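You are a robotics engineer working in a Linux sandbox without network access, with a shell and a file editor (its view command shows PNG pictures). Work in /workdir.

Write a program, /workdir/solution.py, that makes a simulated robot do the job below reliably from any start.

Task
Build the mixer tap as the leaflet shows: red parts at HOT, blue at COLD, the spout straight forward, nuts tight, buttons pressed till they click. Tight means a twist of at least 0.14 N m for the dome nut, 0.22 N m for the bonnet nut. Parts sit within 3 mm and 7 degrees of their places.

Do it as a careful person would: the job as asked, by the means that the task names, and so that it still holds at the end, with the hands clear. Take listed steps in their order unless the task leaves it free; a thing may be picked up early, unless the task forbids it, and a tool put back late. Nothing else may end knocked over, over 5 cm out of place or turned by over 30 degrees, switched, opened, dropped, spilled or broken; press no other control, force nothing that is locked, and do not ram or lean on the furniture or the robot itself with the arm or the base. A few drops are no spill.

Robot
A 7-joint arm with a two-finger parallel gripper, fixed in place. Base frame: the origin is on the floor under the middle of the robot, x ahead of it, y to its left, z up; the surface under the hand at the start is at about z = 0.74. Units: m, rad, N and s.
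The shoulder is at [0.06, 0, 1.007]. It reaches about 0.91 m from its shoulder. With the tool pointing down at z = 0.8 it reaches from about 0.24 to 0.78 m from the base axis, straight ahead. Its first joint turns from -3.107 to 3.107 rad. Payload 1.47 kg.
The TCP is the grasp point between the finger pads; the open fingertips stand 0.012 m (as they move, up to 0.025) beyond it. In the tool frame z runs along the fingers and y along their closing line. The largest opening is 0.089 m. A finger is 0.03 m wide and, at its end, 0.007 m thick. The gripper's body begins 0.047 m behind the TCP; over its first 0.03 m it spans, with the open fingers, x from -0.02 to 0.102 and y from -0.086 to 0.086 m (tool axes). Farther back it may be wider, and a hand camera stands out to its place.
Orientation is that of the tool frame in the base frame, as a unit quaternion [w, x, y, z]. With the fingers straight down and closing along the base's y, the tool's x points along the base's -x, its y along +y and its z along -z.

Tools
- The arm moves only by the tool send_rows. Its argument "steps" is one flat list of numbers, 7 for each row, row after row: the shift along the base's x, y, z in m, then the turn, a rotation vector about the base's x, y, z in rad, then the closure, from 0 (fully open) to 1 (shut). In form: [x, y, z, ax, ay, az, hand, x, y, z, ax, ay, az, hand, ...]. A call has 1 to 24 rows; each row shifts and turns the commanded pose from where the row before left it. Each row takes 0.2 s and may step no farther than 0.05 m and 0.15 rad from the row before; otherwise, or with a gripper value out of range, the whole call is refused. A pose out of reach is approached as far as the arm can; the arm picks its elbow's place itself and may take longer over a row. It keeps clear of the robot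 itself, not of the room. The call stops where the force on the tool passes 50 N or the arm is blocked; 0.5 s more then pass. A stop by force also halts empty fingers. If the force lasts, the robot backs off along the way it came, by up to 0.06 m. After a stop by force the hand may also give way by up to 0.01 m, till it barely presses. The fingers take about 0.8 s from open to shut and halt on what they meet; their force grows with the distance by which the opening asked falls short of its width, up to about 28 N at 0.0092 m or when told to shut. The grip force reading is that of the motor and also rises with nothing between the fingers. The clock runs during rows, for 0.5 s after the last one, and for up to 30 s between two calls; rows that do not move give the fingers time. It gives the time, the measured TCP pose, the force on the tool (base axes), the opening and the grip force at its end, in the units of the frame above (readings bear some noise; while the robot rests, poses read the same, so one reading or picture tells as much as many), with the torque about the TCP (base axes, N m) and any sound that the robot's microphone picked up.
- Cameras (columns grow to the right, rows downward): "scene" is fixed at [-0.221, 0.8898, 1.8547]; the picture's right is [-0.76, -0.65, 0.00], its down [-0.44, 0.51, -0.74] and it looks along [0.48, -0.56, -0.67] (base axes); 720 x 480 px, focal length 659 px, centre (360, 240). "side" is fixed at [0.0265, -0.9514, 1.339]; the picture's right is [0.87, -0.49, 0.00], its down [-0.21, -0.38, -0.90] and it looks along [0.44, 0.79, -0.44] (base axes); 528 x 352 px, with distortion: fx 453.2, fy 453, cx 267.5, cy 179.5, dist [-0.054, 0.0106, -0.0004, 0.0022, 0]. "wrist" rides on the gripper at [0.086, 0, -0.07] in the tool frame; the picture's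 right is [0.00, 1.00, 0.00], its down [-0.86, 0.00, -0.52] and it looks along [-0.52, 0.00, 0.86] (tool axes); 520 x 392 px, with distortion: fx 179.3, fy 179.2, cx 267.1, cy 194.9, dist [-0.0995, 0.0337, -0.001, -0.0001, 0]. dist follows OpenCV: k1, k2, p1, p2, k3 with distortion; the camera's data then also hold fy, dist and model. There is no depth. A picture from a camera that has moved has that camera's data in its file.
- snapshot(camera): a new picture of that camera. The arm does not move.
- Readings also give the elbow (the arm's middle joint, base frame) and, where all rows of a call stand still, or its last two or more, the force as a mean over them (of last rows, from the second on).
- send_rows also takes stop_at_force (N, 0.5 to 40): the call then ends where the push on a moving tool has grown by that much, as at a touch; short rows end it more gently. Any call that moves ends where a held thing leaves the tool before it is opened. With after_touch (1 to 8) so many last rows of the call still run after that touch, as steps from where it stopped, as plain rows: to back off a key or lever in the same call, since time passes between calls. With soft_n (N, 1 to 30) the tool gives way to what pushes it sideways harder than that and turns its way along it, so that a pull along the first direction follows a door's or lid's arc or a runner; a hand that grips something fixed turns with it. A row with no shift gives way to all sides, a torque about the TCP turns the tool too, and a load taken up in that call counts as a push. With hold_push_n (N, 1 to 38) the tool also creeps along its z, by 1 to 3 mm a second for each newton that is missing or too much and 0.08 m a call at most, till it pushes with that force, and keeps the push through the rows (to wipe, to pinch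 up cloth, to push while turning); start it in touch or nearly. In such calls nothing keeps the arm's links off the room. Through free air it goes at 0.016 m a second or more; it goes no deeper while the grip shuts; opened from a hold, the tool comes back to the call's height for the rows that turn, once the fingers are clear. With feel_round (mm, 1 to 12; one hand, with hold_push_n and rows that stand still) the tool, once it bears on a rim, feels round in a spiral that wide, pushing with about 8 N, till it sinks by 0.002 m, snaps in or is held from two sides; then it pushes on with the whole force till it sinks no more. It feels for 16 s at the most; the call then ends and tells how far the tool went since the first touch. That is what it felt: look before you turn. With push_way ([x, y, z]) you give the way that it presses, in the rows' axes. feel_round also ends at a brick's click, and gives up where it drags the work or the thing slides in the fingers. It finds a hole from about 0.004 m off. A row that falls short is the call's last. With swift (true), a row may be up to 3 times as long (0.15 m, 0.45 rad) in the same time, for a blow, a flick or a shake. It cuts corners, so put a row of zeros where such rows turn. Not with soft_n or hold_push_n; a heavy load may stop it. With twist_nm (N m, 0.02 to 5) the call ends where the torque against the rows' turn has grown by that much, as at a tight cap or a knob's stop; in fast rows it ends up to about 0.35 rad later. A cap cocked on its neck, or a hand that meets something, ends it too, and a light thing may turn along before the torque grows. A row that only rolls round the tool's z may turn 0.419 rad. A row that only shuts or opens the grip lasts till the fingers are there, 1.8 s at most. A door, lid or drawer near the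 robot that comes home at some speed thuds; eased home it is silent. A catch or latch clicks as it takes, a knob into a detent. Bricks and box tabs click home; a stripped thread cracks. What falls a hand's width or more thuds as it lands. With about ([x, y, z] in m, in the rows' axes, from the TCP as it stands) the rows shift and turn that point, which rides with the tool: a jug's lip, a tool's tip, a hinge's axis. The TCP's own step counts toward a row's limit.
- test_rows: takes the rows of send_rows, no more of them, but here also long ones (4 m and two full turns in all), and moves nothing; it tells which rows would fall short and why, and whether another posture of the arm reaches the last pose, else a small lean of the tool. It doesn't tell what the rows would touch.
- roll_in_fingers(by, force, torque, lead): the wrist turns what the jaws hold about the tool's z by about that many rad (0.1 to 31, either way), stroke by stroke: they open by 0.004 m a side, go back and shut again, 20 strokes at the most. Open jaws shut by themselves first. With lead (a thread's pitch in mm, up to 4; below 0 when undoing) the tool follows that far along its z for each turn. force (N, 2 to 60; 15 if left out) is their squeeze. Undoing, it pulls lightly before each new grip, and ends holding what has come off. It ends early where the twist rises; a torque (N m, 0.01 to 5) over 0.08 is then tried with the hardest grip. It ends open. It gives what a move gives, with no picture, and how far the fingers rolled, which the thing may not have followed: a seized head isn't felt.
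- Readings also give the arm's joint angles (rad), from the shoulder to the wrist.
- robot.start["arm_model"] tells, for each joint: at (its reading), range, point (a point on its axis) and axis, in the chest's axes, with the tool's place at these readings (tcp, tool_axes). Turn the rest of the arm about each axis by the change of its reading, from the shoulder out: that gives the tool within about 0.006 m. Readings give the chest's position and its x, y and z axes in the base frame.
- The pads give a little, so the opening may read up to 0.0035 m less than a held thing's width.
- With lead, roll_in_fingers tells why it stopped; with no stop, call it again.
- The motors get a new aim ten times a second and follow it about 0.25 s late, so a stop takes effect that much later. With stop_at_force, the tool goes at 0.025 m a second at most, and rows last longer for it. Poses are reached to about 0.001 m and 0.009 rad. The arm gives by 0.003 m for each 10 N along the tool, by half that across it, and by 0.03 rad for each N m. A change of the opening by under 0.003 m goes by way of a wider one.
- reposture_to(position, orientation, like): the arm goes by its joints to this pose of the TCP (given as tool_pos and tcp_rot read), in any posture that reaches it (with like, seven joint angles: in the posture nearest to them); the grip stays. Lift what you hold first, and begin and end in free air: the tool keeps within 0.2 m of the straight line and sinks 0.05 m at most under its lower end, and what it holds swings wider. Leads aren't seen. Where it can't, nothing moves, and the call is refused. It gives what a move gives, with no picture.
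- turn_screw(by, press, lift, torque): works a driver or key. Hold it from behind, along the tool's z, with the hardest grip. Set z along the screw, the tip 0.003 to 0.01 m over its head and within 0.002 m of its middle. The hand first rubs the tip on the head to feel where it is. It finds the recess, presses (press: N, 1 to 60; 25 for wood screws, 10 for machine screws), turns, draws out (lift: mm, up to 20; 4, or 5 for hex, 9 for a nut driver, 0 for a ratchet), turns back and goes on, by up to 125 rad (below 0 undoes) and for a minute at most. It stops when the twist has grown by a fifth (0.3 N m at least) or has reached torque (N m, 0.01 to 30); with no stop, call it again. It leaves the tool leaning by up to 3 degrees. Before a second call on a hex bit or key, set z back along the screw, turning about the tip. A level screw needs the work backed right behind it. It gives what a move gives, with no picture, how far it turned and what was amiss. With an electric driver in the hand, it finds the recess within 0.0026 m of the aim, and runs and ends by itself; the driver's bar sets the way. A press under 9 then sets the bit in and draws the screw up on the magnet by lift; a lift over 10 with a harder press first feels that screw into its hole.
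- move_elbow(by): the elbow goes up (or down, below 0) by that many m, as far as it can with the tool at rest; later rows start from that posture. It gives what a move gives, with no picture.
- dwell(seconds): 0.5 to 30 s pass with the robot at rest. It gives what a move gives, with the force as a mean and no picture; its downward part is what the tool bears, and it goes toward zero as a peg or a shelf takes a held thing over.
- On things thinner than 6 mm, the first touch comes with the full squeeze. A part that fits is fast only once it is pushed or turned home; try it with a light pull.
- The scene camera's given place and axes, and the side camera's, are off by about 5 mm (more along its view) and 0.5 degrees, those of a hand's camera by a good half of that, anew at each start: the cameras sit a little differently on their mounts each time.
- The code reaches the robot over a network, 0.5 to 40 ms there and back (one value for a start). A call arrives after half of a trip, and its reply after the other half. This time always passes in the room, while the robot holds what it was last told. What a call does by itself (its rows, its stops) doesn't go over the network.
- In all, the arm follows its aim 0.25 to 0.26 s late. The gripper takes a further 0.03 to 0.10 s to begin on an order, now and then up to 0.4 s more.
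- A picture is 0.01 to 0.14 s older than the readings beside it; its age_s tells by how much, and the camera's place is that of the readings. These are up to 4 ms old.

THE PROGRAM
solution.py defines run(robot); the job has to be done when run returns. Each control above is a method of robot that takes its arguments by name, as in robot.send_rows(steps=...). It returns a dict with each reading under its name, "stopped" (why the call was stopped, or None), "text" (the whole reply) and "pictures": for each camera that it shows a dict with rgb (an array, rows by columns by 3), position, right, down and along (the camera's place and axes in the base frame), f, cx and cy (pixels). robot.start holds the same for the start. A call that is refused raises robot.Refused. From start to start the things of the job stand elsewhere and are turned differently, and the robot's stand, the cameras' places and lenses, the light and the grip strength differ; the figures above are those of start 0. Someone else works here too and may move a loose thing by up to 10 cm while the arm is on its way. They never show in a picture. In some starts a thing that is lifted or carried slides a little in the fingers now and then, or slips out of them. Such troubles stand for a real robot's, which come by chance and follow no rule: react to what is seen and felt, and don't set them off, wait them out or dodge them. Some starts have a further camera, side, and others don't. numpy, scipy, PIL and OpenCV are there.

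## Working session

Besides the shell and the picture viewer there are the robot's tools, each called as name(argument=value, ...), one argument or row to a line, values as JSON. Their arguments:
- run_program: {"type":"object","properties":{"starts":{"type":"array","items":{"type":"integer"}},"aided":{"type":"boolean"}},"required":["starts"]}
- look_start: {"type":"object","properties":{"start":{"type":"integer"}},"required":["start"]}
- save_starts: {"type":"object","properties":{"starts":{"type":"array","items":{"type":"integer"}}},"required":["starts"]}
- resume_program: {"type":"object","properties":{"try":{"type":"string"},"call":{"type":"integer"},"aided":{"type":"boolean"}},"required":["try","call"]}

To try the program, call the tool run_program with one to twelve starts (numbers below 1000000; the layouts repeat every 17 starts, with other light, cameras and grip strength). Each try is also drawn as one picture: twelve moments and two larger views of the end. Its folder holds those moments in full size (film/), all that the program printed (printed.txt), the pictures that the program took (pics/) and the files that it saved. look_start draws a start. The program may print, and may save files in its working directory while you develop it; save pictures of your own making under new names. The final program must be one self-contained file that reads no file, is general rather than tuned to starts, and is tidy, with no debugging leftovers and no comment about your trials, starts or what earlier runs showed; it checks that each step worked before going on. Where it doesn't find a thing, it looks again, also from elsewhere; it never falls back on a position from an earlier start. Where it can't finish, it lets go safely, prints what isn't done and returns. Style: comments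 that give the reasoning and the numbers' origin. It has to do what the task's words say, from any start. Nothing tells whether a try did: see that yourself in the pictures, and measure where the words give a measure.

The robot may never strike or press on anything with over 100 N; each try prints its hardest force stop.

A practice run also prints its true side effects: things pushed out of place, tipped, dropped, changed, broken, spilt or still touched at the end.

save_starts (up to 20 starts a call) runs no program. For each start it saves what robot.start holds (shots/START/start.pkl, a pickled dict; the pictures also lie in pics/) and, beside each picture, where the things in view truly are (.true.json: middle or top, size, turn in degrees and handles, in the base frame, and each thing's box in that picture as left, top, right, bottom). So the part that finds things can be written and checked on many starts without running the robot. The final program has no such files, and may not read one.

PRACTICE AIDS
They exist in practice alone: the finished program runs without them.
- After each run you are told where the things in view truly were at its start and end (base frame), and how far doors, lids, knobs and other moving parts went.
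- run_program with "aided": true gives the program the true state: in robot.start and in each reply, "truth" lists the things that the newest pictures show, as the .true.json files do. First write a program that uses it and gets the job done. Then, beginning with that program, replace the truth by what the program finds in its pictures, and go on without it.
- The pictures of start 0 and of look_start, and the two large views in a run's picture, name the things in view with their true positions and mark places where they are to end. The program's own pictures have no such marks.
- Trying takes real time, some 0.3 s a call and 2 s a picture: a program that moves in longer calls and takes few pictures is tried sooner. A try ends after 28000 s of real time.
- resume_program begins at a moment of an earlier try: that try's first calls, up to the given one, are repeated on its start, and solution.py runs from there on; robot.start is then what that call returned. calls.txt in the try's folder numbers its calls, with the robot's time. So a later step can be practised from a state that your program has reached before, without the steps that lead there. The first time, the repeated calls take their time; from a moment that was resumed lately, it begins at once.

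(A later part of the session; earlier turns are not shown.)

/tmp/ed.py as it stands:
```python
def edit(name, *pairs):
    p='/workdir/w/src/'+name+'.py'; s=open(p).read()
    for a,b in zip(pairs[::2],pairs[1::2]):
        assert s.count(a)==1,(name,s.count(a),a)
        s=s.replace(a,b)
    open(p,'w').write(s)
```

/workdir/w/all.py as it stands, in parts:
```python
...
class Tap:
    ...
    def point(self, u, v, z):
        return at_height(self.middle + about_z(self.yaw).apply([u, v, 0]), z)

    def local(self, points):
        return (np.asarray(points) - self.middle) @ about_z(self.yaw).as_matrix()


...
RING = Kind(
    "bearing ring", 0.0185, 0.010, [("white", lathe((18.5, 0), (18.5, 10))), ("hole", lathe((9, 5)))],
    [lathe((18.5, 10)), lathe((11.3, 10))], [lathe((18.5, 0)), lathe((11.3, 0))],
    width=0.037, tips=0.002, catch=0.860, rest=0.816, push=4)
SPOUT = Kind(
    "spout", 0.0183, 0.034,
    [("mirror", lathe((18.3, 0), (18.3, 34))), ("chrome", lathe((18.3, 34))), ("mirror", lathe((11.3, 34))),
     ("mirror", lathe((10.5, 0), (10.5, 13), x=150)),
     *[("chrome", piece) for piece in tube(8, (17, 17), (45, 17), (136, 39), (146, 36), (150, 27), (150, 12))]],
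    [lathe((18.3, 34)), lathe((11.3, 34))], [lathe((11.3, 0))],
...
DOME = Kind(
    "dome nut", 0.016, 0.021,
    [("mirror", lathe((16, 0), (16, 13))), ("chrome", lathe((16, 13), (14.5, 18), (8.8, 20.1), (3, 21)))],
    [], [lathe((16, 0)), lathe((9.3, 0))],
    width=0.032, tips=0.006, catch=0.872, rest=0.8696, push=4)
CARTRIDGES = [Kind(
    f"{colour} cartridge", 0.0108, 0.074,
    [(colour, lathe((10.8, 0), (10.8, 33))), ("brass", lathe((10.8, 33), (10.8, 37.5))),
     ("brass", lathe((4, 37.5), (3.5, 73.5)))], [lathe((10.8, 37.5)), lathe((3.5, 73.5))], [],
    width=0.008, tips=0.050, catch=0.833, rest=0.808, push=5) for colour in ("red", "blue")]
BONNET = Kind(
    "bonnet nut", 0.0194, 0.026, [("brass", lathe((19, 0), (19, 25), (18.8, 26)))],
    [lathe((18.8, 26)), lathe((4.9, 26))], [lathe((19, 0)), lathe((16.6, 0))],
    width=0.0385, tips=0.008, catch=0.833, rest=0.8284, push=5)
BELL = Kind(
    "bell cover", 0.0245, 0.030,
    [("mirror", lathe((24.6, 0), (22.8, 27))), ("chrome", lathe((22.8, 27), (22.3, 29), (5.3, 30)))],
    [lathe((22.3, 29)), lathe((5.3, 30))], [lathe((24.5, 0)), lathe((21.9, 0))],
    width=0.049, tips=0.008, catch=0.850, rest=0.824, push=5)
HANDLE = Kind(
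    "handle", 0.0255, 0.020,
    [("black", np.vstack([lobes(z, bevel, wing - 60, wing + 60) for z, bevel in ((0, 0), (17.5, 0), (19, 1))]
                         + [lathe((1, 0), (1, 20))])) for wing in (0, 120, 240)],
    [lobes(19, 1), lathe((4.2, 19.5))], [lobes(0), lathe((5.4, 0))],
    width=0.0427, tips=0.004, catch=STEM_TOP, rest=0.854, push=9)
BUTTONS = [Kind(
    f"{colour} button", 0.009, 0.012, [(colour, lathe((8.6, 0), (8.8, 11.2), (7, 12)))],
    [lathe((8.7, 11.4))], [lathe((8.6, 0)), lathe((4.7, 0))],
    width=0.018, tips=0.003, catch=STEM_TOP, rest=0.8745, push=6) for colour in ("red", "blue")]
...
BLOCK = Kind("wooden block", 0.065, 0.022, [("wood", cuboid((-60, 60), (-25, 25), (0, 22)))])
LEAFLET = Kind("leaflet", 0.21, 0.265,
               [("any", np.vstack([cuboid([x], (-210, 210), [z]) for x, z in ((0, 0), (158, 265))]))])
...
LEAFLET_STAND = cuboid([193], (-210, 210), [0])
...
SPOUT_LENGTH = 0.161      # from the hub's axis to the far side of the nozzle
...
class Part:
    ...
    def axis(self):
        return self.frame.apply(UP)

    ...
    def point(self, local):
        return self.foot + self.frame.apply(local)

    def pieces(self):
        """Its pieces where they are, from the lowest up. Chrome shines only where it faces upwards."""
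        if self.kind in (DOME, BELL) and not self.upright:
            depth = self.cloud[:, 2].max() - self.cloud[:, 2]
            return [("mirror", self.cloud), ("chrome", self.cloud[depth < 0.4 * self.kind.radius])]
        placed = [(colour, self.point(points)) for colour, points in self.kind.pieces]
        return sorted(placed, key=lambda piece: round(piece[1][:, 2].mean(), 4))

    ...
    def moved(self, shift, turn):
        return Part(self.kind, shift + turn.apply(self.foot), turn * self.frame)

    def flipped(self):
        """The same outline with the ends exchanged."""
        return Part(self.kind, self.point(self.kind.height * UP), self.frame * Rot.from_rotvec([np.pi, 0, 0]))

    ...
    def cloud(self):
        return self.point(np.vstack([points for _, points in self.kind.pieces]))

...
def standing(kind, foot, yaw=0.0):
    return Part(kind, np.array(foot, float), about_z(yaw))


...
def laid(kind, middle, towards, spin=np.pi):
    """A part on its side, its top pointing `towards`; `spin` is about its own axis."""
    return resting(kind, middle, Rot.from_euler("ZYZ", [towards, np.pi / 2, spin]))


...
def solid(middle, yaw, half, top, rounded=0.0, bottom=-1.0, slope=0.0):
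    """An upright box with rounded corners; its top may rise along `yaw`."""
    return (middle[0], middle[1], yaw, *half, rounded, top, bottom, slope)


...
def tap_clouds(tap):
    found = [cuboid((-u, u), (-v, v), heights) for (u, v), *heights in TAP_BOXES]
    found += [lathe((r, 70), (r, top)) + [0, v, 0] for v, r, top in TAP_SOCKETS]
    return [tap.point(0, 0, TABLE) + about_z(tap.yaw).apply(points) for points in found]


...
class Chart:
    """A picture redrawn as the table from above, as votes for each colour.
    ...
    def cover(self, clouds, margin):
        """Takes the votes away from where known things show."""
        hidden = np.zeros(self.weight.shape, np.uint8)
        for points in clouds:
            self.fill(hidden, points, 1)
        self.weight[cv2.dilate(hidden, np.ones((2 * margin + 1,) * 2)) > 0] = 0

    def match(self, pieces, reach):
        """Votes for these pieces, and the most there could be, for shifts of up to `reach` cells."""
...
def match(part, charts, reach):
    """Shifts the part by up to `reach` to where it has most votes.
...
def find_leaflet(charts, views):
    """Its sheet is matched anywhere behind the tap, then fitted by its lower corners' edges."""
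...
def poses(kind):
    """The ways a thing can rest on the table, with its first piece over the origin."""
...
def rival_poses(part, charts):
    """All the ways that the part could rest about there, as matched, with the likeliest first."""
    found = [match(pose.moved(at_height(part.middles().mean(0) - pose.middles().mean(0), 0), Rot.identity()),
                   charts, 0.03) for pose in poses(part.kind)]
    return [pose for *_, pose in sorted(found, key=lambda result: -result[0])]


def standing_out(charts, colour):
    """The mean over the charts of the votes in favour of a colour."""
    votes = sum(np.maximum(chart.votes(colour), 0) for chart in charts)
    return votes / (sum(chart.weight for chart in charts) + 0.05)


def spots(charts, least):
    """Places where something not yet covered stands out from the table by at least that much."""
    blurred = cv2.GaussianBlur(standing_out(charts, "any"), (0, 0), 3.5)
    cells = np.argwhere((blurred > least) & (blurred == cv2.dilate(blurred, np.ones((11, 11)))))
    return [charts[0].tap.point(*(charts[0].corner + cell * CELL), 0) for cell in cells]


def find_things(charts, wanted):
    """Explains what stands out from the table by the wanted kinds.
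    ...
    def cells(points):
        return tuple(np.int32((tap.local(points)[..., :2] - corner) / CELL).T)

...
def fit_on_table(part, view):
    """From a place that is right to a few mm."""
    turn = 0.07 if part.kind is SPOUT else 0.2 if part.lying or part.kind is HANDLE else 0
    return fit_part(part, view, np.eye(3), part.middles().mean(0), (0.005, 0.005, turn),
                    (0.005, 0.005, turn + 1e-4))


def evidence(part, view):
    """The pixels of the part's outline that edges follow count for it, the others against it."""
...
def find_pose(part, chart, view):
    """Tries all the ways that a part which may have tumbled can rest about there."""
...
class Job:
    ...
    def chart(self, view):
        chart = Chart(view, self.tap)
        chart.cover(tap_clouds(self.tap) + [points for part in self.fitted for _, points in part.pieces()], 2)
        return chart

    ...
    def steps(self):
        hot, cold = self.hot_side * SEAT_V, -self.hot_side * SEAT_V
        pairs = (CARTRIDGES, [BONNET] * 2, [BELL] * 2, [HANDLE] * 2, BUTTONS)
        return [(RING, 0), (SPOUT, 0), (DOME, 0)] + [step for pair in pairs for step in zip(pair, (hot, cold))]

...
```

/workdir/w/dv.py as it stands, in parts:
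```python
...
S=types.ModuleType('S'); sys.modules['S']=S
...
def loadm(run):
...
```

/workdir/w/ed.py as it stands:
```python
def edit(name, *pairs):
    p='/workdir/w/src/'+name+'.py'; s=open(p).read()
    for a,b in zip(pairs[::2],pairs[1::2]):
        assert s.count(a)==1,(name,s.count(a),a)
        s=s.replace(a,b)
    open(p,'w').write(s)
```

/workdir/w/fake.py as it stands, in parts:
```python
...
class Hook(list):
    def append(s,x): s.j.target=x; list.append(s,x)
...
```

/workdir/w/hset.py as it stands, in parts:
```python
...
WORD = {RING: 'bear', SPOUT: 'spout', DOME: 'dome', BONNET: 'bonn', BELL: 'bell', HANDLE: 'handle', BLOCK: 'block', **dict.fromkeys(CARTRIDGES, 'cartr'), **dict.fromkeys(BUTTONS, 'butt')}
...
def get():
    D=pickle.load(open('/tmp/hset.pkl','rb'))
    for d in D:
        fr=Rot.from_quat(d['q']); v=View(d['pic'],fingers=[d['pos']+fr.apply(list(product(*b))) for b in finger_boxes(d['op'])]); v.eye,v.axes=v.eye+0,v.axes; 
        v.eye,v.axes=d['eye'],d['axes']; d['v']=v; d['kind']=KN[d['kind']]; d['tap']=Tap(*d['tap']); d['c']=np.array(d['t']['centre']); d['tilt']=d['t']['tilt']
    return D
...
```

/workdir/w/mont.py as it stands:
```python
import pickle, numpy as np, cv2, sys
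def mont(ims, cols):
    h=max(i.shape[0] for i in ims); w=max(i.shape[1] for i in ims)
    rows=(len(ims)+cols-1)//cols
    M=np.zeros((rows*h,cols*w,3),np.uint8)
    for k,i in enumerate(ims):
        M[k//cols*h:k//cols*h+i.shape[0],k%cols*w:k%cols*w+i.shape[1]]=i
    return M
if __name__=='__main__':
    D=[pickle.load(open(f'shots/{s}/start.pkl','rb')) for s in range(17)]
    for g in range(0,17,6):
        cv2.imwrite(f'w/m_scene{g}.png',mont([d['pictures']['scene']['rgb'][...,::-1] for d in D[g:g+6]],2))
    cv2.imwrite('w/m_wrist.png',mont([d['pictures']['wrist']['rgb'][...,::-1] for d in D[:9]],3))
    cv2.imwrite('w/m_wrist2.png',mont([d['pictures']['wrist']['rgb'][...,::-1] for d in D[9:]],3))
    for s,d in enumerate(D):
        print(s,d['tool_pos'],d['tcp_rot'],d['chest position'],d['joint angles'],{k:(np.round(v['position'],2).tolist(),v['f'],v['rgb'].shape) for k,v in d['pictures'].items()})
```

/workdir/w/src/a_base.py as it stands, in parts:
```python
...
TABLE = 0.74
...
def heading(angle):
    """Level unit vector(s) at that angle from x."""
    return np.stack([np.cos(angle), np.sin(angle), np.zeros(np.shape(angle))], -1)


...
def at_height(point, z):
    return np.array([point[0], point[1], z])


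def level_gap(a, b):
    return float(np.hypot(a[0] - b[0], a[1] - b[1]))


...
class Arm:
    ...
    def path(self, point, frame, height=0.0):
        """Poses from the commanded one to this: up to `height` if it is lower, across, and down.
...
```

```bash
cd /workdir/w; python3 - <<'E'
from ed import edit
edit('e_job',
'''        tallest = max([TABLE + SPOUT.height] + [thing.cloud[:, 2].max() for thing in self.loose])
        solids = self.solids() + [solid(point, 0, (2, 2), tallest if self.loose else TABLE + CARTRIDGES[0].height)]
''','''        tops = [TABLE + kind.height for kind in self.wanted()] + [thing.cloud[:, 2].max() for thing in self.loose]
        solids = self.solids() + [solid(point, 0, (2, 2), max(tops))]
''',
'''        wanted = [kind for kind, _ in self.steps()[len(self.fitted):]] + [BLOCK]
        charts = [self.chart(view) for view in views]
''','''        charts = [self.chart(view) for view in views]
''',
"find_things(charts, wanted)","find_things(charts, self.wanted() + [BLOCK])",
"== len(wanted) - 1","== len(self.wanted())",
"[TABLE + kind.height for kind in self.wanted()] +","[TABLE + kind.height for kind in (*self.wanted(), BLOCK)]\n        tops +=",
'''    # ----- the whole job -----
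''','''    def wanted(self):
        return [kind for kind, _ in self.steps()[len(self.fitted):]]

    # ----- the whole job -----
''',
'''        left = [str(kind) for kind, _ in job.steps()[len(job.fitted):]]
        print(f"Stopped: {trouble}. Not done: {', '.join(left) or 'setting the spout straight'}.")''',
'''        left = ", ".join(map(str, job.wanted())) or "setting the spout straight"
        print(f"Stopped: {trouble}. Not done: {left}.")''')
E
ls -la /tmp/hset.pkl; cat > h9.py <<'E'
from hset import *
import collections,time
D=get(); C=collections.Counter(); bad=[]; t0=time.time()
for d in D:
    k,v,tilt=d['kind'],d['v'],d['tilt']
    cls=0 if tilt<10 else 1 if 75<tilt<105 else 2 if tilt>160 else None
    if cls is None or k is RING: continue
    ch=Chart(v,d['tap']); ch.cover(tap_clouds(d['tap']),2)
    ch.cover([np.array(u['centre'])+np.array(list(product(*[(-s/2,s/2) for s in (max(u['size'][:2]),)*2+(u['size'][2],)]))) for u in d['others'] if max(u['size'])<.08 and level_gap(u['centre'],d['c'])>.045],2)
    for guess in (0,1):
        p=standing(k,at_height(d['c'],TABLE)) if guess==0 else laid(k,d['c'],0.)
        b=find_pose(p,ch,v); got=0 if b.upright else 1 if b.lying else 2
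        C[(k.name[-9:],'same' if guess==(cls==1) else 'other',cls,got)]+=1
for k in sorted(C): 
    if k[2]!=k[3]: print(k,C[k],'of',sum(v for j,v in C.items() if j[:3]==k[:3]))
print(len(D),time.time()-t0)
E
python3 h9.py
```

```text
-rw-r--r-- 1 agent agent 242080637 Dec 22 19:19 /tmp/hset.pkl
('dome nut', 'other', 0, 1) 27 of 30
('ed button', 'other', 0, 1) 9 of 20
('ed button', 'other', 1, 0) 6 of 12
('ed button', 'other', 1, 2) 2 of 12
('ell cover', 'other', 1, 0) 1 of 25
('handle', 'other', 1, 2) 4 of 29
('ue button', 'other', 0, 1) 1 of 19
('ue button', 'other', 2, 1) 4 of 8
394 497.2788972854614
```

```bash
cd /workdir/w; cat > h9.py <<'E'
from hset import *
import collections,time
D=get(); C=collections.defaultdict(list)
for d in D:
    k,v,tilt=d['kind'],d['v'],d['tilt']
    cls=0 if tilt<10 else 1 if 75<tilt<105 else 2 if tilt>160 else None
    if cls is None or k not in (DOME,*BUTTONS): continue
    ch=Chart(v,d['tap']); ch.cover(tap_clouds(d['tap']),2)
    ch.cover([np.array(u['centre'])+np.array(list(product(*[(-s/2,s/2) for s in (max(u['size'][:2]),)*2+(u['size'][2],)]))) for u in d['others'] if max(u['size'])<.08 and level_gap(u['centre'],d['c'])>.045],2)
    R=rival_poses(standing(k,at_height(d['c'],TABLE)),[ch]); T=[p for p in R if not p.lying][:1]+[p for p in R if p.lying][:4]; T+=[t.flipped() for t in T]
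    m=[-99]*3
    for t in T:
        t=fit_on_table(t,v)[0]; c=0 if t.upright else 1 if t.lying else 2
        m[c]=max(m[c],evidence(t,v)+.3*match(t,[ch],0)[0])
    C[(k.name[-6:],cls)].append((round(m[1]-m[0]),round(m[2]-m[0])))
for k in sorted(C): print(k,' '.join('%d/%d'%x for x in sorted(C[k])))
E
python3 h9.py
```

```text
('button', 0) -28/-4 -26/-4 -25/-6 -24/-5 -24/-3 -23/-10 -23/-9 -23/-7 -23/-4 -22/-6 -20/-7 -19/-4 -19/-4 -18/-6 -18/-4 -18/-4 -18/-2 -17/-6 -16/-7 -15/-9 -15/-7 -15/-6 -15/-5 -14/-7 -14/-5 -13/-8 -13/-6 -13/-5 -13/-4 -12/-6 -12/-5 -12/-3 -11/-6 -11/-5 -11/-4 -10/-7 -10/-3 -10/-2 -7/-5
('button', 1) 8/-7 8/-4 8/-2 8/-1 8/-1 8/0 10/-2 12/-3 12/0 14/-1 14/-1 15/1
('button', 2) -9/6 -9/8 -8/7 -8/8 -8/11 -8/11 -7/9 -6/8 -6/9 -5/7 -5/8 -4/7 -4/8 -4/9 -4/9 -4/10
('me nut', 0) -18/-3 -17/4 -14/-1 -11/-4 -10/-2 -10/0 -10/3 -10/11 -9/-7 -9/-6 -9/-5 -8/7 -8/8 -7/-15 -7/-8 -6/0 -6/1 -6/13 -4/-1 -4/4 -4/15 -3/-2 -2/4 -1/6 0/3 1/4 1/7 1/9 2/2 5/17
('me nut', 1) 16/-6 19/-4 19/5 22/-1 23/-8 23/-6 25/6 26/-7 31/-2 33/-10 34/-10 35/-10 36/2 37/-10 39/-11 39/-9 41/-12 41/-4 44/-1 46/-18 47/-9 52/-10
('me nut', 2) -10/30 -4/39 -2/48 0/52
```

```bash
cd /workdir/w; python3 - <<'E'
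from ed import edit
edit('d_see',
'''        # Highlights on the dome nut can pass for the rim of its hole, by up to 17; the true rim gives 30.
        doubt = 22 if kind is DOME and trial.axis[2] < -0.5 else 0
        doubt += 12 * (trial.lying != part.lying)   # that much the views from afar count
''','''        # Highlights on a standing dome nut pass for edges: by up to 5 for those of a lying one and 17
        # for the rim of its hole. The true edges give at least 16 and 30.
        doubt = 0 if kind is not DOME or trial.upright else 10 if trial.lying else 22
''')
E
cat > /tmp/b.py <<'E'
import sys; sys.path.insert(0,'/workdir/w')
from dv import *
import time
for run in ('026_start51','025_start14','025_start22','026_start44'):
    V,tap=loadm(run); groups=[]; cur=list(V[:4])
    for v in V[4:]:
        if v.tag[2][-2]=='look_down_at': cur.append(v)
        else:
            if cur: groups.append((cur,v)); cur=[]
    for G,nxt in groups:
        T=[t for v in G for t in v.truth or [] if 'spout' in t['name']]
        if not T or T[-1]['centre'][2]>.8: continue
        t=T[-1]; charts=[]
        for v in G[-13:]:
            ch=Chart(v,tap); ch.cover(tap_clouds(tap),2); charts.append(ch)
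        lf=find_leaflet(charts,G[-13:])
        for ch in charts: ch.cover([np.vstack([lf.cloud, lf.point(LEAFLET_STAND)])], 3)
        t0=time.time(); found,st=find_things(charts,[RING,SPOUT,DOME,*CARTRIDGES,BONNET,BONNET,BELL,BELL,HANDLE,HANDLE,*BUTTONS,BLOCK])
        p=[p for p in found if p.kind is SPOUT][0]
        print(run,G[-1].i,t['tilt'],t['yaw'],'->',p.axis.round(1),round(np.degrees(p.yaw)),(1e3*(p.point([.0712,0,.0235])-t['centre'])).round(),len(found),len(st),'%.0fs'%(time.time()-t0))
        C=[v for v in V if v.i>G[-1].i and v.tag[2][-2]=='look_closely' and level_gap(v.pos,p.point([.04,0,0]))<.08][:1]
        for v in C:
            ch=Chart(v,tap); ch.cover(tap_clouds(tap),2); ch.cover([P for o in found if o is not p for _,P in o.pieces()],4)
            q=find_pose(p,ch,v); print('    close',q.axis.round(1),round(np.degrees(q.yaw)),(1e3*(q.point([.0712,0,.0235])-t['centre'])).round(1),fit_on_table(q,v)[1])
E
python3 /tmp/b.py 2>&1 | grep -v leaflet
```

```text
026_start51 27 0 -59.0 -> [0. 0. 1.] -150 [-1. -2.  0.] 14 1 15s
    close [0. 0. 1.] -148 [ 0.9 -1.1  0.5] 0.7559633027522936
026_start51 130 0 -95.0 -> [0. 0. 1.] 175 [ 0. -0.  0.] 13 0 10s
    close [0. 0. 1.] 175 [-0.3 -0.1  0.5] 0.7738287560581584
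025_start14 27 0 79.0 -> [0. 0. 1.] -10 [3. 0. 0.] 14 0 18s
    close [0. 0. 1.] -9 [1.6 1.5 0.5] 0.6561922365988909
025_start14 54 0 79.0 -> [0. 0. 1.] -10 [3. 0. 0.] 14 0 13s
    close [0. 0. 1.] -9 [1.6 1.5 0.5] 0.6561922365988909
025_start14 109 176 8.0 -> [-0.   0.1 -1. ] 95 [3. 1. 1.] 13 1 15s
    close [-0.   0.1 -1. ] 99 [ 0.7 -0.3  1. ] 0.7804428044280443
025_start22 25 0 -33.0 -> [0. 0. 1.] -125 [-0.  1.  0.] 14 0 19s
    close [0. 0. 1.] -123 [-0.3 -0.1  0.5] 0.657051282051282
025_start22 121 176 69.0 -> [-0.1  0.  -1. ] 155 [-1.  1.  1.] 12 1 18s
    close [-0.1  0.  -1. ] 159 [-0.1  0.8  1. ] 0.7931034482758621
Traceback (most recent call last):
  File "/tmp/b.py", line 19, in <module>
    p=[p for p in found if p.kind is SPOUT][0]
      ~~~~~~~~~~~~~~~~~~~~~~~~~~~~~~~~~~~~~^^^
IndexError: list index out of range
```

```bash
cd /workdir/w; sed -E 's/ +/ /g' ../runs/026_start44/dbg.txt | head -24 | cut -c1-200; cat > /tmp/b.py <<'E'
import sys; sys.path.insert(0,'/workdir/w')
from dv import *
V,tap=loadm('026_start44'); print([(v.i,v.tag[2][-2][:9]) for v in V[:30]])
G=V[:13]; charts=[]
for v in G:
    ch=Chart(v,tap); ch.cover(tap_clouds(tap),2); charts.append(ch)
lf=find_leaflet(charts,G)
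for ch in charts: ch.cover([np.vstack([lf.cloud, lf.point(LEAFLET_STAND)])], 3)
t=[t for v in G for t in v.truth or [] if 'spout' in t['name']][-1]; c=np.array(t['centre']); print(t,tap.local(c))
print([tap.local(s)[:2].round(3) for s in spots(charts,.22) if level_gap(s,c)<.13])
a=standing_out(charts,'any'); b=standing_out(charts,'chrome')
cv2.imwrite('/tmp/x.png',np.uint8(np.clip(np.vstack([a[80:470],b[80:470]])*255,0,255)))
found,st=find_things(charts,[RING,SPOUT,DOME,*CARTRIDGES,BONNET,BONNET,BELL,BELL,HANDLE,HANDLE,*BUTTONS,BLOCK])
print([(str(p.kind),p.score,p.second) for p in found],st)
E
python3 /tmp/b.py
```

```text
[8] tap Tap(middle=array([0.3675, 0.481 , 0. ]), yaw=0.7887678774074178) [-1.0073 1.2927 3.7605 -4.2932 2.1074 -4.4061] 0.8768421052631579 1
[26] leaflet 0.8796271 0.45 [ 0.1398 -0.0499 0.74 ] 3.6123213275289374
[26] survey 14 strays [] []
[26] == fit bearing ring 0
[28] close bearing ring share 0.77 [1.4 1.4 0. ]
[28] fit 0.96 [1.6 1.4 0. ] [0. 0. 1.] TRUE [0.3 0.5 0. ] tilt 0
[33] grip bearing ring 0.0368 28.0 [-0.2 -0.1 0.1]
[35] in hand bearing ring [ 0.1 -0. 0.3] 0.82 TRUE [ 0.2 -0.3 0.2] tilt 0
[38] lower bearing ring (0, 0) 4 above rest -0.2 err [ 0.4 -0.1] [0.3, -0.5, 1.4] 
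[40] released 
[40] == fit spout 0
[43] close spout share 0.40 [-1.4 1.4 0. ]
[43] fit 0.69 [2. 0.8 0. ] [0. 0. 1.] TRUE [-0.1 -1.4 0.5] tilt 0
[48] grip spout 0.0156 27.7 [-0.7 -0.6 0.5]
[49] NOTE ['go', 'follow', 'send'] ['heard: thud', 'stopped in row 13: the held thing left the tool; the commanded pose is now the measured on']
[49] TROUBLE a part slipped out of the fingers heard: thud
[50] elbow [2.096, 0.339, -1.269, 1.642, 0.319, 1.395, -0.22] [0.333 0.4416 1.0475]
[51] -> [1.014, 0.15, 0.007, 1.618, 0.0, 1.375, 0.002] [-0.0001 -0.0001 0.0005]
[69] leaflet 0.89782834 0.5482093663911846 [ 0.1381 -0.0486 0.74 ] 3.744999173620932
[69] survey 13 strays [] []
[69] == fit spout 0
[71] close spout share 0.49 [1.4 2.9 0. ]
[71] fit 0.78 [1.5 2.9 0. ] [0. 0. 1.] TRUE [ 0.7 -0.1 0.5] tilt 0
[76] grip spout 0.0156 28.0 [-0.4 0.1 -0.2]
[(1, 'find_tap'), (3, 'find_tap'), (5, 'find_tap'), (7, 'find_tap'), (9, 'look_down'), (11, 'look_down'), (13, 'look_down'), (15, 'look_down'), (17, 'look_down'), (19, 'look_down'), (21, 'look_down'), (23, 'look_down'), (25, 'look_down'), (27, 'look_clos'), (34, 'look_in_h'), (42, 'look_clos'), (52, 'look_down'), (54, 'look_down'), (56, 'look_down'), (58, 'look_down'), (60, 'look_down'), (62, 'look_down'), (64, 'look_down'), (66, 'look_down'), (68, 'look_down'), (70, 'look_clos'), (77, 'look_in_h'), (87, 'look_clos'), (95, 'look_in_h'), (146, 'look_clos')]
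leaflet 0.8744831 0.45962732919254656 [ 0.1398 -0.0499  0.74  ] 3.6068217171072896
{'name': 'swing spout', 'centre': [0.731, 0.247, 0.763], 'size': [0.037, 0.179, 0.047], 'yaw': -173.0, 'tilt': 0, 'foot_top_z': [0.74, 0.787]} [ 0.0901 -0.4228  0.763 ]
[array([ 0.044, -0.486])]
[('wooden block', (np.float32(5440.4854), np.float32(-1.1705158e-09)), (np.float32(0.2544418), 'bonn')), ('bonnet nut', (np.float32(1835.047), np.float32(-2.498479e-08)), (np.float32(0.18121746), 'dome')), ('bonnet nut', (np.float32(1743.849), np.float32(-2.1278781e-08)), (np.float32(0.0), 'wood')), ('bell cover', (np.float32(1499.3938), np.float32(-2.6456616e-08)), (np.float32(0.46580052), 'dome')), ('bearing ring', (np.float32(1415.0209), np.float32(-2.18893e-09)), (np.float32(0.735965), 'dome')), ('handle', (np.float32(1214.1681), np.float32(-4.873797e-08)), (np.float32(0.6666775), 'dome')), ('blue cartridge', (np.float32(1187.3304), np.float32(-1.2168044e-07)), (np.float32(0.3118766), 'blue')), ('handle', (np.float32(1148.4478), np.float32(-4.7022795e-08)), (np.float32(0.6903971), 'dome')), ('spout', (np.float32(896.14215), np.float32(-3.24749e-07)), (np.float32(0.35946923), 'bell')), ('dome nut', (np.float32(855.9968), np.float32(-1.4359732e-09)), (np.float32(0.0), 'wood')), ('bell cover', (np.float32(805.64514), np.float32(-1.568079e-08)), (np.float32(0.4829731), 'dome')), ('red button', (np.float32(417.79166), np.float32(-1.3363796e-09)), (np.float32(0.0), 'wood')), ('red cartridge', (np.float32(346.40436), np.float32(-2.5889724e-08)), (np.float32(0.229104), 'red ')), ('blue button', (np.float32(307.08575), np.float32(-2.7262145e-10)), (np.float32(0.0), 'wood'))] []
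```

View /tmp/x.png

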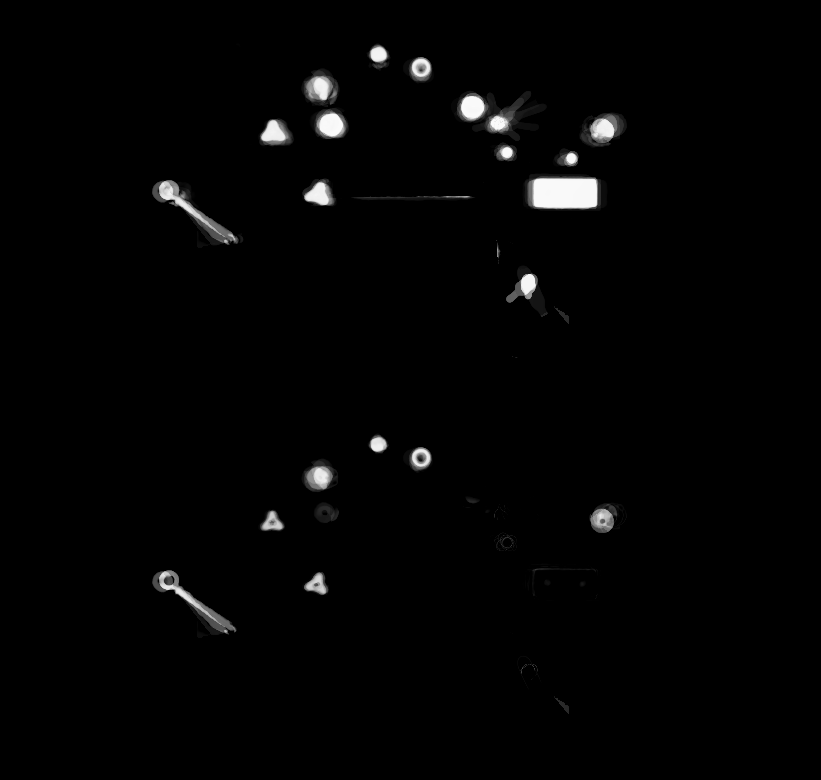

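```bash
cd /workdir/w; cat > /tmp/b.py <<'E'
import sys; sys.path.insert(0,'/workdir/w')
from dv import *
import time
for run in ('025_start22',):
    V,tap=loadm(run); groups=[]; cur=list(V[:4])
    for v in V[4:]:
        if v.tag[2][-2]=='look_down_at': cur.append(v)
        else:
            if cur: groups.append((cur,v)); cur=[]
    for G,nxt in groups:
        T=[t for v in G for t in v.truth or [] if 'spout' in t['name']]
        print(G[-1].i,len(G),T[-1])
E
python3 /tmp/b.py; sed -E 's/ +/ /g' ../runs/025_start22/dbg.txt | grep -i "spout" | cut -c1-170 | head -30
```

```text
25 13 {'name': 'swing spout', 'centre': [0.512, 0.097, 0.763], 'size': [0.037, 0.179, 0.047], 'yaw': -33.0, 'tilt': 0, 'foot_top_z': [0.74, 0.787]}
121 27 {'name': 'swing spout', 'centre': [0.446, 0.243, 0.757], 'size': [0.037, 0.179, 0.047], 'yaw': 69.0, 'tilt': 176, 'foot_top_z': [0.727, 0.787]}
232 27 {'name': 'swing spout', 'centre': [0.365, 0.292, 0.757], 'size': [0.037, 0.179, 0.047], 'yaw': -146.0, 'tilt': 176, 'foot_top_z': [0.727, 0.787]}
[58] == fit spout 0
[60] close spout share 0.58 [0. 0. 0.]
[65] grip spout 0.0158 27.8 [-1.7 0.2 -0.6]
[68] DROPPED spout [-0.065 -0.123 0.928]
[86] survey 12 strays [] [('spout', array([-0.134, -0.06 , 0.74 ]), array([0., 0., 1.]), 'TRUE [-5.2 0.3 -6.5] tilt 176')]
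[104] survey 12 strays [array([-0.108, -0.046]), array([-0.088, -0.168])] [('spout', array([-0.134, -0.06 , 0.74 ]), array([0., 0., 1.]), 'TRUE [-5.2 0.3 -6.5] tilt 176')
[122] survey 12 strays [array([-0.094, -0.158])] [('spout', array([-0.13 , -0.054, 0.74 ]), array([0., 0., 1.]), 'TRUE [-0.9 -1.3 -6.5] tilt 176')]
[122] == fit spout 0
[124] close spout share 0.40 [-2.4 -5.1 0. ]
[129] grip spout 0.016 27.8 [ 0.2 -0.2 1.4]
[131] in hand spout [0.6 0. 1.8] 0.40 TRUE [-2.5 0.1 6.7] tilt 175
[134] lower spout (0, 0) 5 above rest 44.6 err [0.3 0.9] [-0.1, 0.3, -0.7] 
[137] lower spout (0, 0) 5 above rest 44.7 err [0.5 1.1] [-0.4, -0.5, 0.1] 
[140] lower spout (1.2, 0) 5 above rest 44.3 err [-0.7 -0.4] [-0.8, -1.5, -0.3] 
[143] lower spout (-1.2, 0) 5 above rest 43.7 err [ 1. -0.6] [-0.6, -0.1, -0.3] 
[146] lower spout (0, 1) 5 above rest 44.1 err [0.6 0.1] [-0.1, -0.8, 0.2] 
[149] lower spout (0, -1) 5 above rest 43.6 err [-0.3 0.2] [0.4, 0.0, -0.7] 
[152] lower spout (2.4, 0) 5 above rest 44.3 err [0.6 1.1] [-0.5, -1.1, -2.0] 
[155] lower spout (-2.4, 0) 5 above rest 41.1 err [-0.5 -1.1] [0.5, 0.1, -1.6] 
[158] lower spout (1.5, 1.2) 5 above rest 43.1 err [ 0.7 -0.3] [0.5, 0.7, -1.2] 
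[161] lower spout (-1.5, -1.2) 5 above rest 41.2 err [-0.2 -0.5] [-0.4, 0.1, -0.4] 
[164] lower spout (1.5, -1.2) 5 above rest 42.9 err [0.7 0.8] [0.1, -0.1, -1.6] 
[167] lower spout (-1.5, 1.2) 5 above rest 39.5 err [ 0.8 -2.2] [-0.8, 0.3, -1.4] 
[170] lower spout (3.6, 0) 5 above rest 41.5 err [-0.2 -0.4] [0.2, 0.7, -1.4] 
[173] lower spout (-3.6, 0) 5 above rest 37.0 err [-0.3 -0.9] [0.6, 0.5, -1.4] 
[174] TROUBLE the spout would not go on 
[177] put spout above 18.1 [-0.13 -0.105 0.74 ] [0. 0. 1.]
[233] survey 13 strays [array([-0.142, -0.084])] [('spout', array([-0.122, 0.034, 0.74 ]), array([0., 0., 1.]), 'TRUE [-4.3 2.7 -6.5] tilt 176')]
[233] == fit spout 0
[235] close spout share 0.37 [-3.6 4. 0. ]
```

```bash
cd /workdir/w; python3 - <<'E'
from ed import edit
edit('d_see',
'''            for pose in poses(kind) if shown[kind.colour][cells(spot)] > 0.15 else ():
                if shown["any"][cells(spot + pose.middles())].min() > 0.25:
                    votes, share, part = match(pose.moved(spot, Rot.identity()), charts, 0.014)
''','''            along = np.arange(0, SPOUT_LENGTH, 0.025) if kind is SPOUT else [0]   # where on it the spot is
            for pose, x in product(poses(kind), along) if shown[kind.colour][cells(spot)] > 0.15 else ():
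                place = spot - x * heading(pose.yaw)
                if shown["any"][cells(place + pose.middles)].min() > 0.25:
                    votes, share, part = match(pose.moved(place, Rot.identity()), charts, 0.014)
''',
'''        if part.kind is SPOUT:   # the spot need not have been on its hub
            part = rival_poses(part, charts)[0]
            best[SPOUT] = (votes, part)
''','',
'''def rival_poses(part, charts):
    """All the ways that the part could rest about there, as matched, with the likeliest first."""
    found = [match(pose.moved(at_height(part.middles().mean(0) - pose.middles().mean(0), 0), Rot.identity()),
                   charts, 0.03) for pose in poses(part.kind)]
    return [pose for *_, pose in sorted(found, key=lambda result: -result[0])]


''','',
'''    kind, rivals = part.kind, rival_poses(part, [chart])
''','''    kind = part.kind
    rough = [match(pose.moved(at_height(part.middles.mean(0) - pose.middles.mean(0), 0), Rot.identity()),
                   [chart], 0.03) for pose in poses(kind)]
    rivals = [pose for *_, pose in sorted(rough, key=lambda result: -result[0])]
''',
"at_height(part.middles()[0], 0), Rot.identity()) for part in found]","at_height(part.middles[0], 0), Rot.identity()) for part in found]",
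"np.eye(3), part.middles().mean(0)","np.eye(3), part.middles.mean(0)")
edit('c_parts','''    def middles(self):
''','''    @cached_property
    def middles(self):
''','''    @property
    def yaw(self):''','''    @cached_property
    def yaw(self):''')
E
grep -n "middles()" src/*.py dev_tail.py; cat > sv.py <<'E'
import sys; sys.path.insert(0,'/workdir/w')
from dv import *
import time
for run in sys.argv[1:]:
    V,tap=loadm(run); groups=[]; cur=list(V[:4])
    for v in V[4:]:
        if v.tag[2][-2]=='look_down_at': cur.append(v)
        else:
            if cur: groups.append((cur,v)); cur=[]
    for G,nxt in groups:
        T=[t for v in G for t in v.truth or [] if 'spout' in t['name']]
        if not T or T[-1]['centre'][2]>.8: continue
        t=T[-1]; charts=[]; G=G[:13] if len(G)==13 else G[:9]
        for v in G:
            ch=Chart(v,tap); ch.cover(tap_clouds(tap),2); charts.append(ch)
        lf=find_leaflet(charts,G)
        for ch in charts: ch.cover([np.vstack([lf.cloud, lf.point(LEAFLET_STAND)])], 3)
        t0=time.time(); found,st=find_things(charts,[RING,SPOUT,DOME,*CARTRIDGES,BONNET,BONNET,BELL,BELL,HANDLE,HANDLE,*BUTTONS,BLOCK])
        P=[p for p in found if p.kind is SPOUT]
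        if not P: print(run,G[-1].i,'NONE',tap.local(t['centre']),[tap.local(s) for s in st]); continue
        p=P[0]; print(run,G[-1].i,t['tilt'],t['yaw'],'->',p.axis.round(1),round(np.degrees(p.yaw)),(1e3*(p.point([.0712,0,.0235])-t['centre'])).round(),len(found),len(st),'%.0fs'%(time.time()-t0))
E
(python3 sv.py 026_start51 025_start22 026_start41 026_start42 > /tmp/o1 2>&1 &); python3 sv.py 025_start14 026_start44 026_start43 026_start45 > /tmp/o2 2>&1; sleep 15; cat /tmp/o1 /tmp/o2 | grep -v leaflet
```

```text
025_start14 27 0 79.0 -> [0. 0. 1.] -10 [3. 0. 0.] 14 0 19s
025_start14 54 0 79.0 -> [0. 0. 1.] -10 [ 3. -0.  0.] 14 0 11s
025_start14 109 176 8.0 -> [-0.   0.1 -1. ] 100 [4. 1. 1.] 14 0 20s
026_start44 25 0 -173.0 -> [0. 0. 1.] 95 [ 0. -1.  0.] 14 0 13s
026_start44 68 0 -137.0 -> [0. 0. 1.] 130 [0. 0. 0.] 13 0 13s
026_start43 27 0 172.0 -> [0. 0. 1.] 80 [1. 1. 0.] 14 0 18s
Traceback (most recent call last):
  File "/workdir/w/sv.py", line 17, in <module>
    for ch in charts: ch.cover([np.vstack([lf.cloud, lf.point(LEAFLET_STAND)])], 3)
                                           ^^^^^^^^
AttributeError: 'NoneType' object has no attribute 'cloud'
```

```bash
cd /workdir/w; cat /tmp/o1 | grep -v leaflet; sed -E 's/ +/ /g' ../runs/026_start45/dbg.txt | grep "leaflet\|survey\|TROU" | cut -c1-200
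```

```text
026_start51 27 0 -59.0 -> [0. 0. 1.] -150 [-0. -1.  0.] 14 1 17s
026_start51 130 0 -95.0 -> [0. 0. 1.] 175 [ 0. -0.  0.] 13 0 10s
025_start22 25 0 -33.0 -> [0. 0. 1.] -125 [-0.  0.  0.] 14 0 22s
025_start22 85 176 69.0 -> [-0.6 -0.8  0. ] 145 [ 2. -0. -2.] 13 0 17s
025_start22 196 176 -146.0 -> [ 0.  -0.1 -1. ] -55 [2. 1. 1.] 13 0 10s
026_start41 27 0 115.0 -> [0. 0. 1.] 25 [-2. -1.  0.] 14 0 18s
026_start42 27 0 163.0 -> [0. 0. 1.] 75 [ 1. -2.  0.] 14 0 20s
[26] survey 14 strays [array([0.306, 0.228]), array([0.16 , 0.232]), array([0.228, 0.232])] []
[361] TROUBLE something new is beside the blue button heard: snap
[379] survey 2 strays [array([0.16 , 0.232]), array([0.228, 0.232]), array([0.302, 0.23 ])] []
```

```bash
cd /workdir/w; cat > /tmp/b.py <<'E'
import sys; sys.path.insert(0,'/workdir/w')
from dv import *
V,tap=loadm('026_start45')
G=V[:13]; charts=[]
for v in G:
    ch=Chart(v,tap); ch.cover(tap_clouds(tap),2); charts.append(ch)
R=[match(standing(LEAFLET, tap.point(0.17, 0, TABLE), tap.yaw + turn), charts, 0.12) for turn in np.radians(np.arange(-21, 22, 3))]
b=max(R,key=lambda r:r[0]); print(b[:2],tap.local(b[2].foot),np.degrees(b[2].yaw-tap.yaw))
ims=[]
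for v,ch in list(zip(G,charts))[8:12]:
    ims.append(np.vstack([v.picture['rgb'][...,::-1],cv2.cvtColor(cv2.resize(np.uint8(128+ch.votes('any').clip(-1,1)*127),(520,349)),cv2.COLOR_GRAY2BGR)]))
cv2.imwrite('/tmp/x.png',np.hstack(ims[:3]))
E
python3 /tmp/b.py; grep -h leaflet ../runs/02[56]*/dbg.txt ../runs/018*/dbg.txt | awk '{print substr($3,1,4)}' | sort | uniq -c | tr '\n' ' '
```

```text
(np.float32(30714.715), np.float32(0.49441823)) [0.138 0.026 0.74 ] 0.0
      1 0.72       2 0.79       1 0.80       3 0.86       8 0.87       6 0.88      13 0.89      26 0.90      17 0.91      42 0.92      14 0.93 
```

View /tmp/x.png

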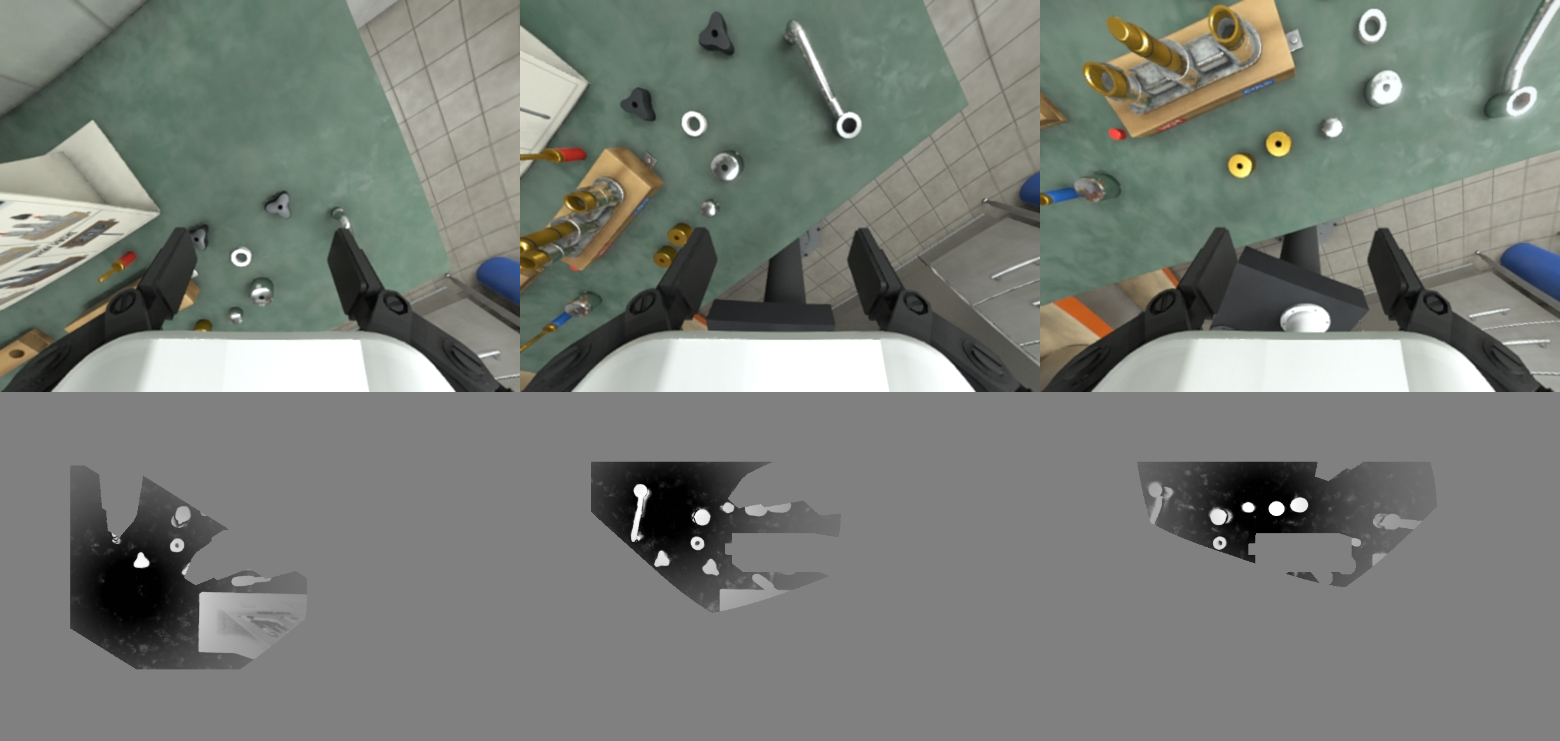

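```bash
cd /workdir/w; python3 - <<'E'
from ed import edit
edit('d_see',
'''        bare = np.float32((self.weight > 0) & (tones[..., 0] < -0.02) & (tones[..., 1] < 0))
''','''        hues = tones[self.weight > 0, :2]   # the greenest third of what is in sight is sure to be table
        typical = np.median(hues[np.argsort(hues[:, 0])[:len(hues) // 3]], axis=0) if len(hues) > 2 else 0
        bare = np.float32((self.weight > 0) & (abs(tones[..., :2] - typical) < 0.07).all(-1))
''',"    if share < 0.6:\n        return None\n    left,","    if share < 0.4:   # the leaflet gives 0.7 or more, bare table -1\n        return None\n    left,")
E
cat > sv.py <<'E'
import sys; sys.path.insert(0,'/workdir/w')
from dv import *
from hset import WORD
import time
cv2.setNumThreads(1)
for run in sys.argv[1:]:
    V,tap=loadm(run); G=[v for v in V[:13] if v.tag[2][-2] in('look_down_at','find_tap')]; charts=[]; T=[t for v in G for t in v.truth or []]
    for v in G:
        ch=Chart(v,tap); ch.cover(tap_clouds(tap),2); charts.append(ch)
    S.say=lambda *a: print(run,'leaf %.2f %.2f'%a[1:3],end=' ')
    lf=find_leaflet(charts,G)
    for ch in charts: ch.cover([np.vstack([lf.cloud, lf.point(LEAFLET_STAND)])], 3)
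    t0=time.time(); found,st=find_things(charts,[RING,SPOUT,DOME,*CARTRIDGES,BONNET,BONNET,BELL,BELL,HANDLE,HANDLE,*BUTTONS,BLOCK])
    E=[(min([np.linalg.norm(p.point([.0712,0,.0235] if p.kind is SPOUT else [0,0,p.kind.height/2])-t['centre']) for t in T if WORD[p.kind] in t['name']] or [0])*1e3-5*(p.kind is HANDLE),str(p.kind)) for p in found]
    print(len(found),'strays',len(st),'worst %.1f %s'%max(E),'lying',[str(p.kind) for p in found if not p.upright],'2nd %.2f'%max(p.second[0] for p in found if p.kind not in (RING,DOME)),flush=True)
E
R=($(cd ../runs; ls -d 026_*/log.pkl 018_*/log.pkl | cut -d/ -f1)); n=${#R[@]}; (python3 sv.py ${R[@]:0:$((n/2))} > /tmp/o1 2>&1 &); python3 sv.py ${R[@]:$((n/2))} > /tmp/o2 2>&1; sleep 10; cat /tmp/o1 /tmp/o2
```

```text
018_start14 leaf 0.89 0.60 14 strays 0 worst 1.9 red cartridge lying [] 2nd 0.80
018_start16 leaf 0.90 0.49 14 strays 0 worst 3.5 wooden block lying [] 2nd 0.71
018_start18 leaf 0.90 0.46 14 strays 1 worst 10.4 wooden block lying [] 2nd 0.79
018_start20 leaf 0.91 0.45 14 strays 0 worst 2.3 bonnet nut lying [] 2nd 0.71
018_start22 leaf 0.92 0.45 14 strays 0 worst 2.4 bearing ring lying [] 2nd 0.76
018_start23 leaf 0.90 0.52 14 strays 0 worst 4.7 wooden block lying [] 2nd 0.60
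018_start26 leaf 0.91 0.57 14 strays 0 worst 2.1 bonnet nut lying [] 2nd 0.71
018_start27 leaf 0.89 0.46 14 strays 0 worst 6.5 wooden block lying [] 2nd 0.79
018_start28 leaf 0.91 0.40 14 strays 0 worst 4.6 wooden block lying [] 2nd 0.81
018_start32 leaf 0.90 0.44 14 strays 1 worst 24.4 wooden block lying [] 2nd 0.80
026_start41 leaf 0.92 0.45 14 strays 0 worst 4.2 wooden block lying [] 2nd 0.77
026_start42 leaf 0.91 0.58 14 strays 0 worst 7.6 wooden block lying [] 2nd 0.80
026_start43 leaf 0.90 0.57 14 strays 0 worst 3.5 wooden block lying [] 2nd 0.71
026_start44 leaf 0.88 0.46 14 strays 0 worst 2.6 bearing ring lying [] 2nd 0.69
026_start45 leaf 0.89 0.50 14 strays 0 worst 2.5 wooden block lying [] 2nd 0.80
026_start46 leaf 0.87 0.49 14 strays 0 worst 3.9 wooden block lying [] 2nd 0.62
026_start47 leaf 0.92 0.47 14 strays 0 worst 6.0 wooden block lying [] 2nd 0.79
026_start48 leaf 0.90 0.50 14 strays 0 worst 3.9 wooden block lying [] 2nd 0.83
026_start49 leaf 0.90 0.46 14 strays 1 worst 22.1 wooden block lying [] 2nd 0.83
026_start50 leaf 0.88 0.59 14 strays 0 worst 6.1 wooden block lying [] 2nd 0.76
026_start51 leaf 0.89 0.47 14 strays 1 worst 10.1 wooden block lying ['blue cartridge'] 2nd 0.82
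```

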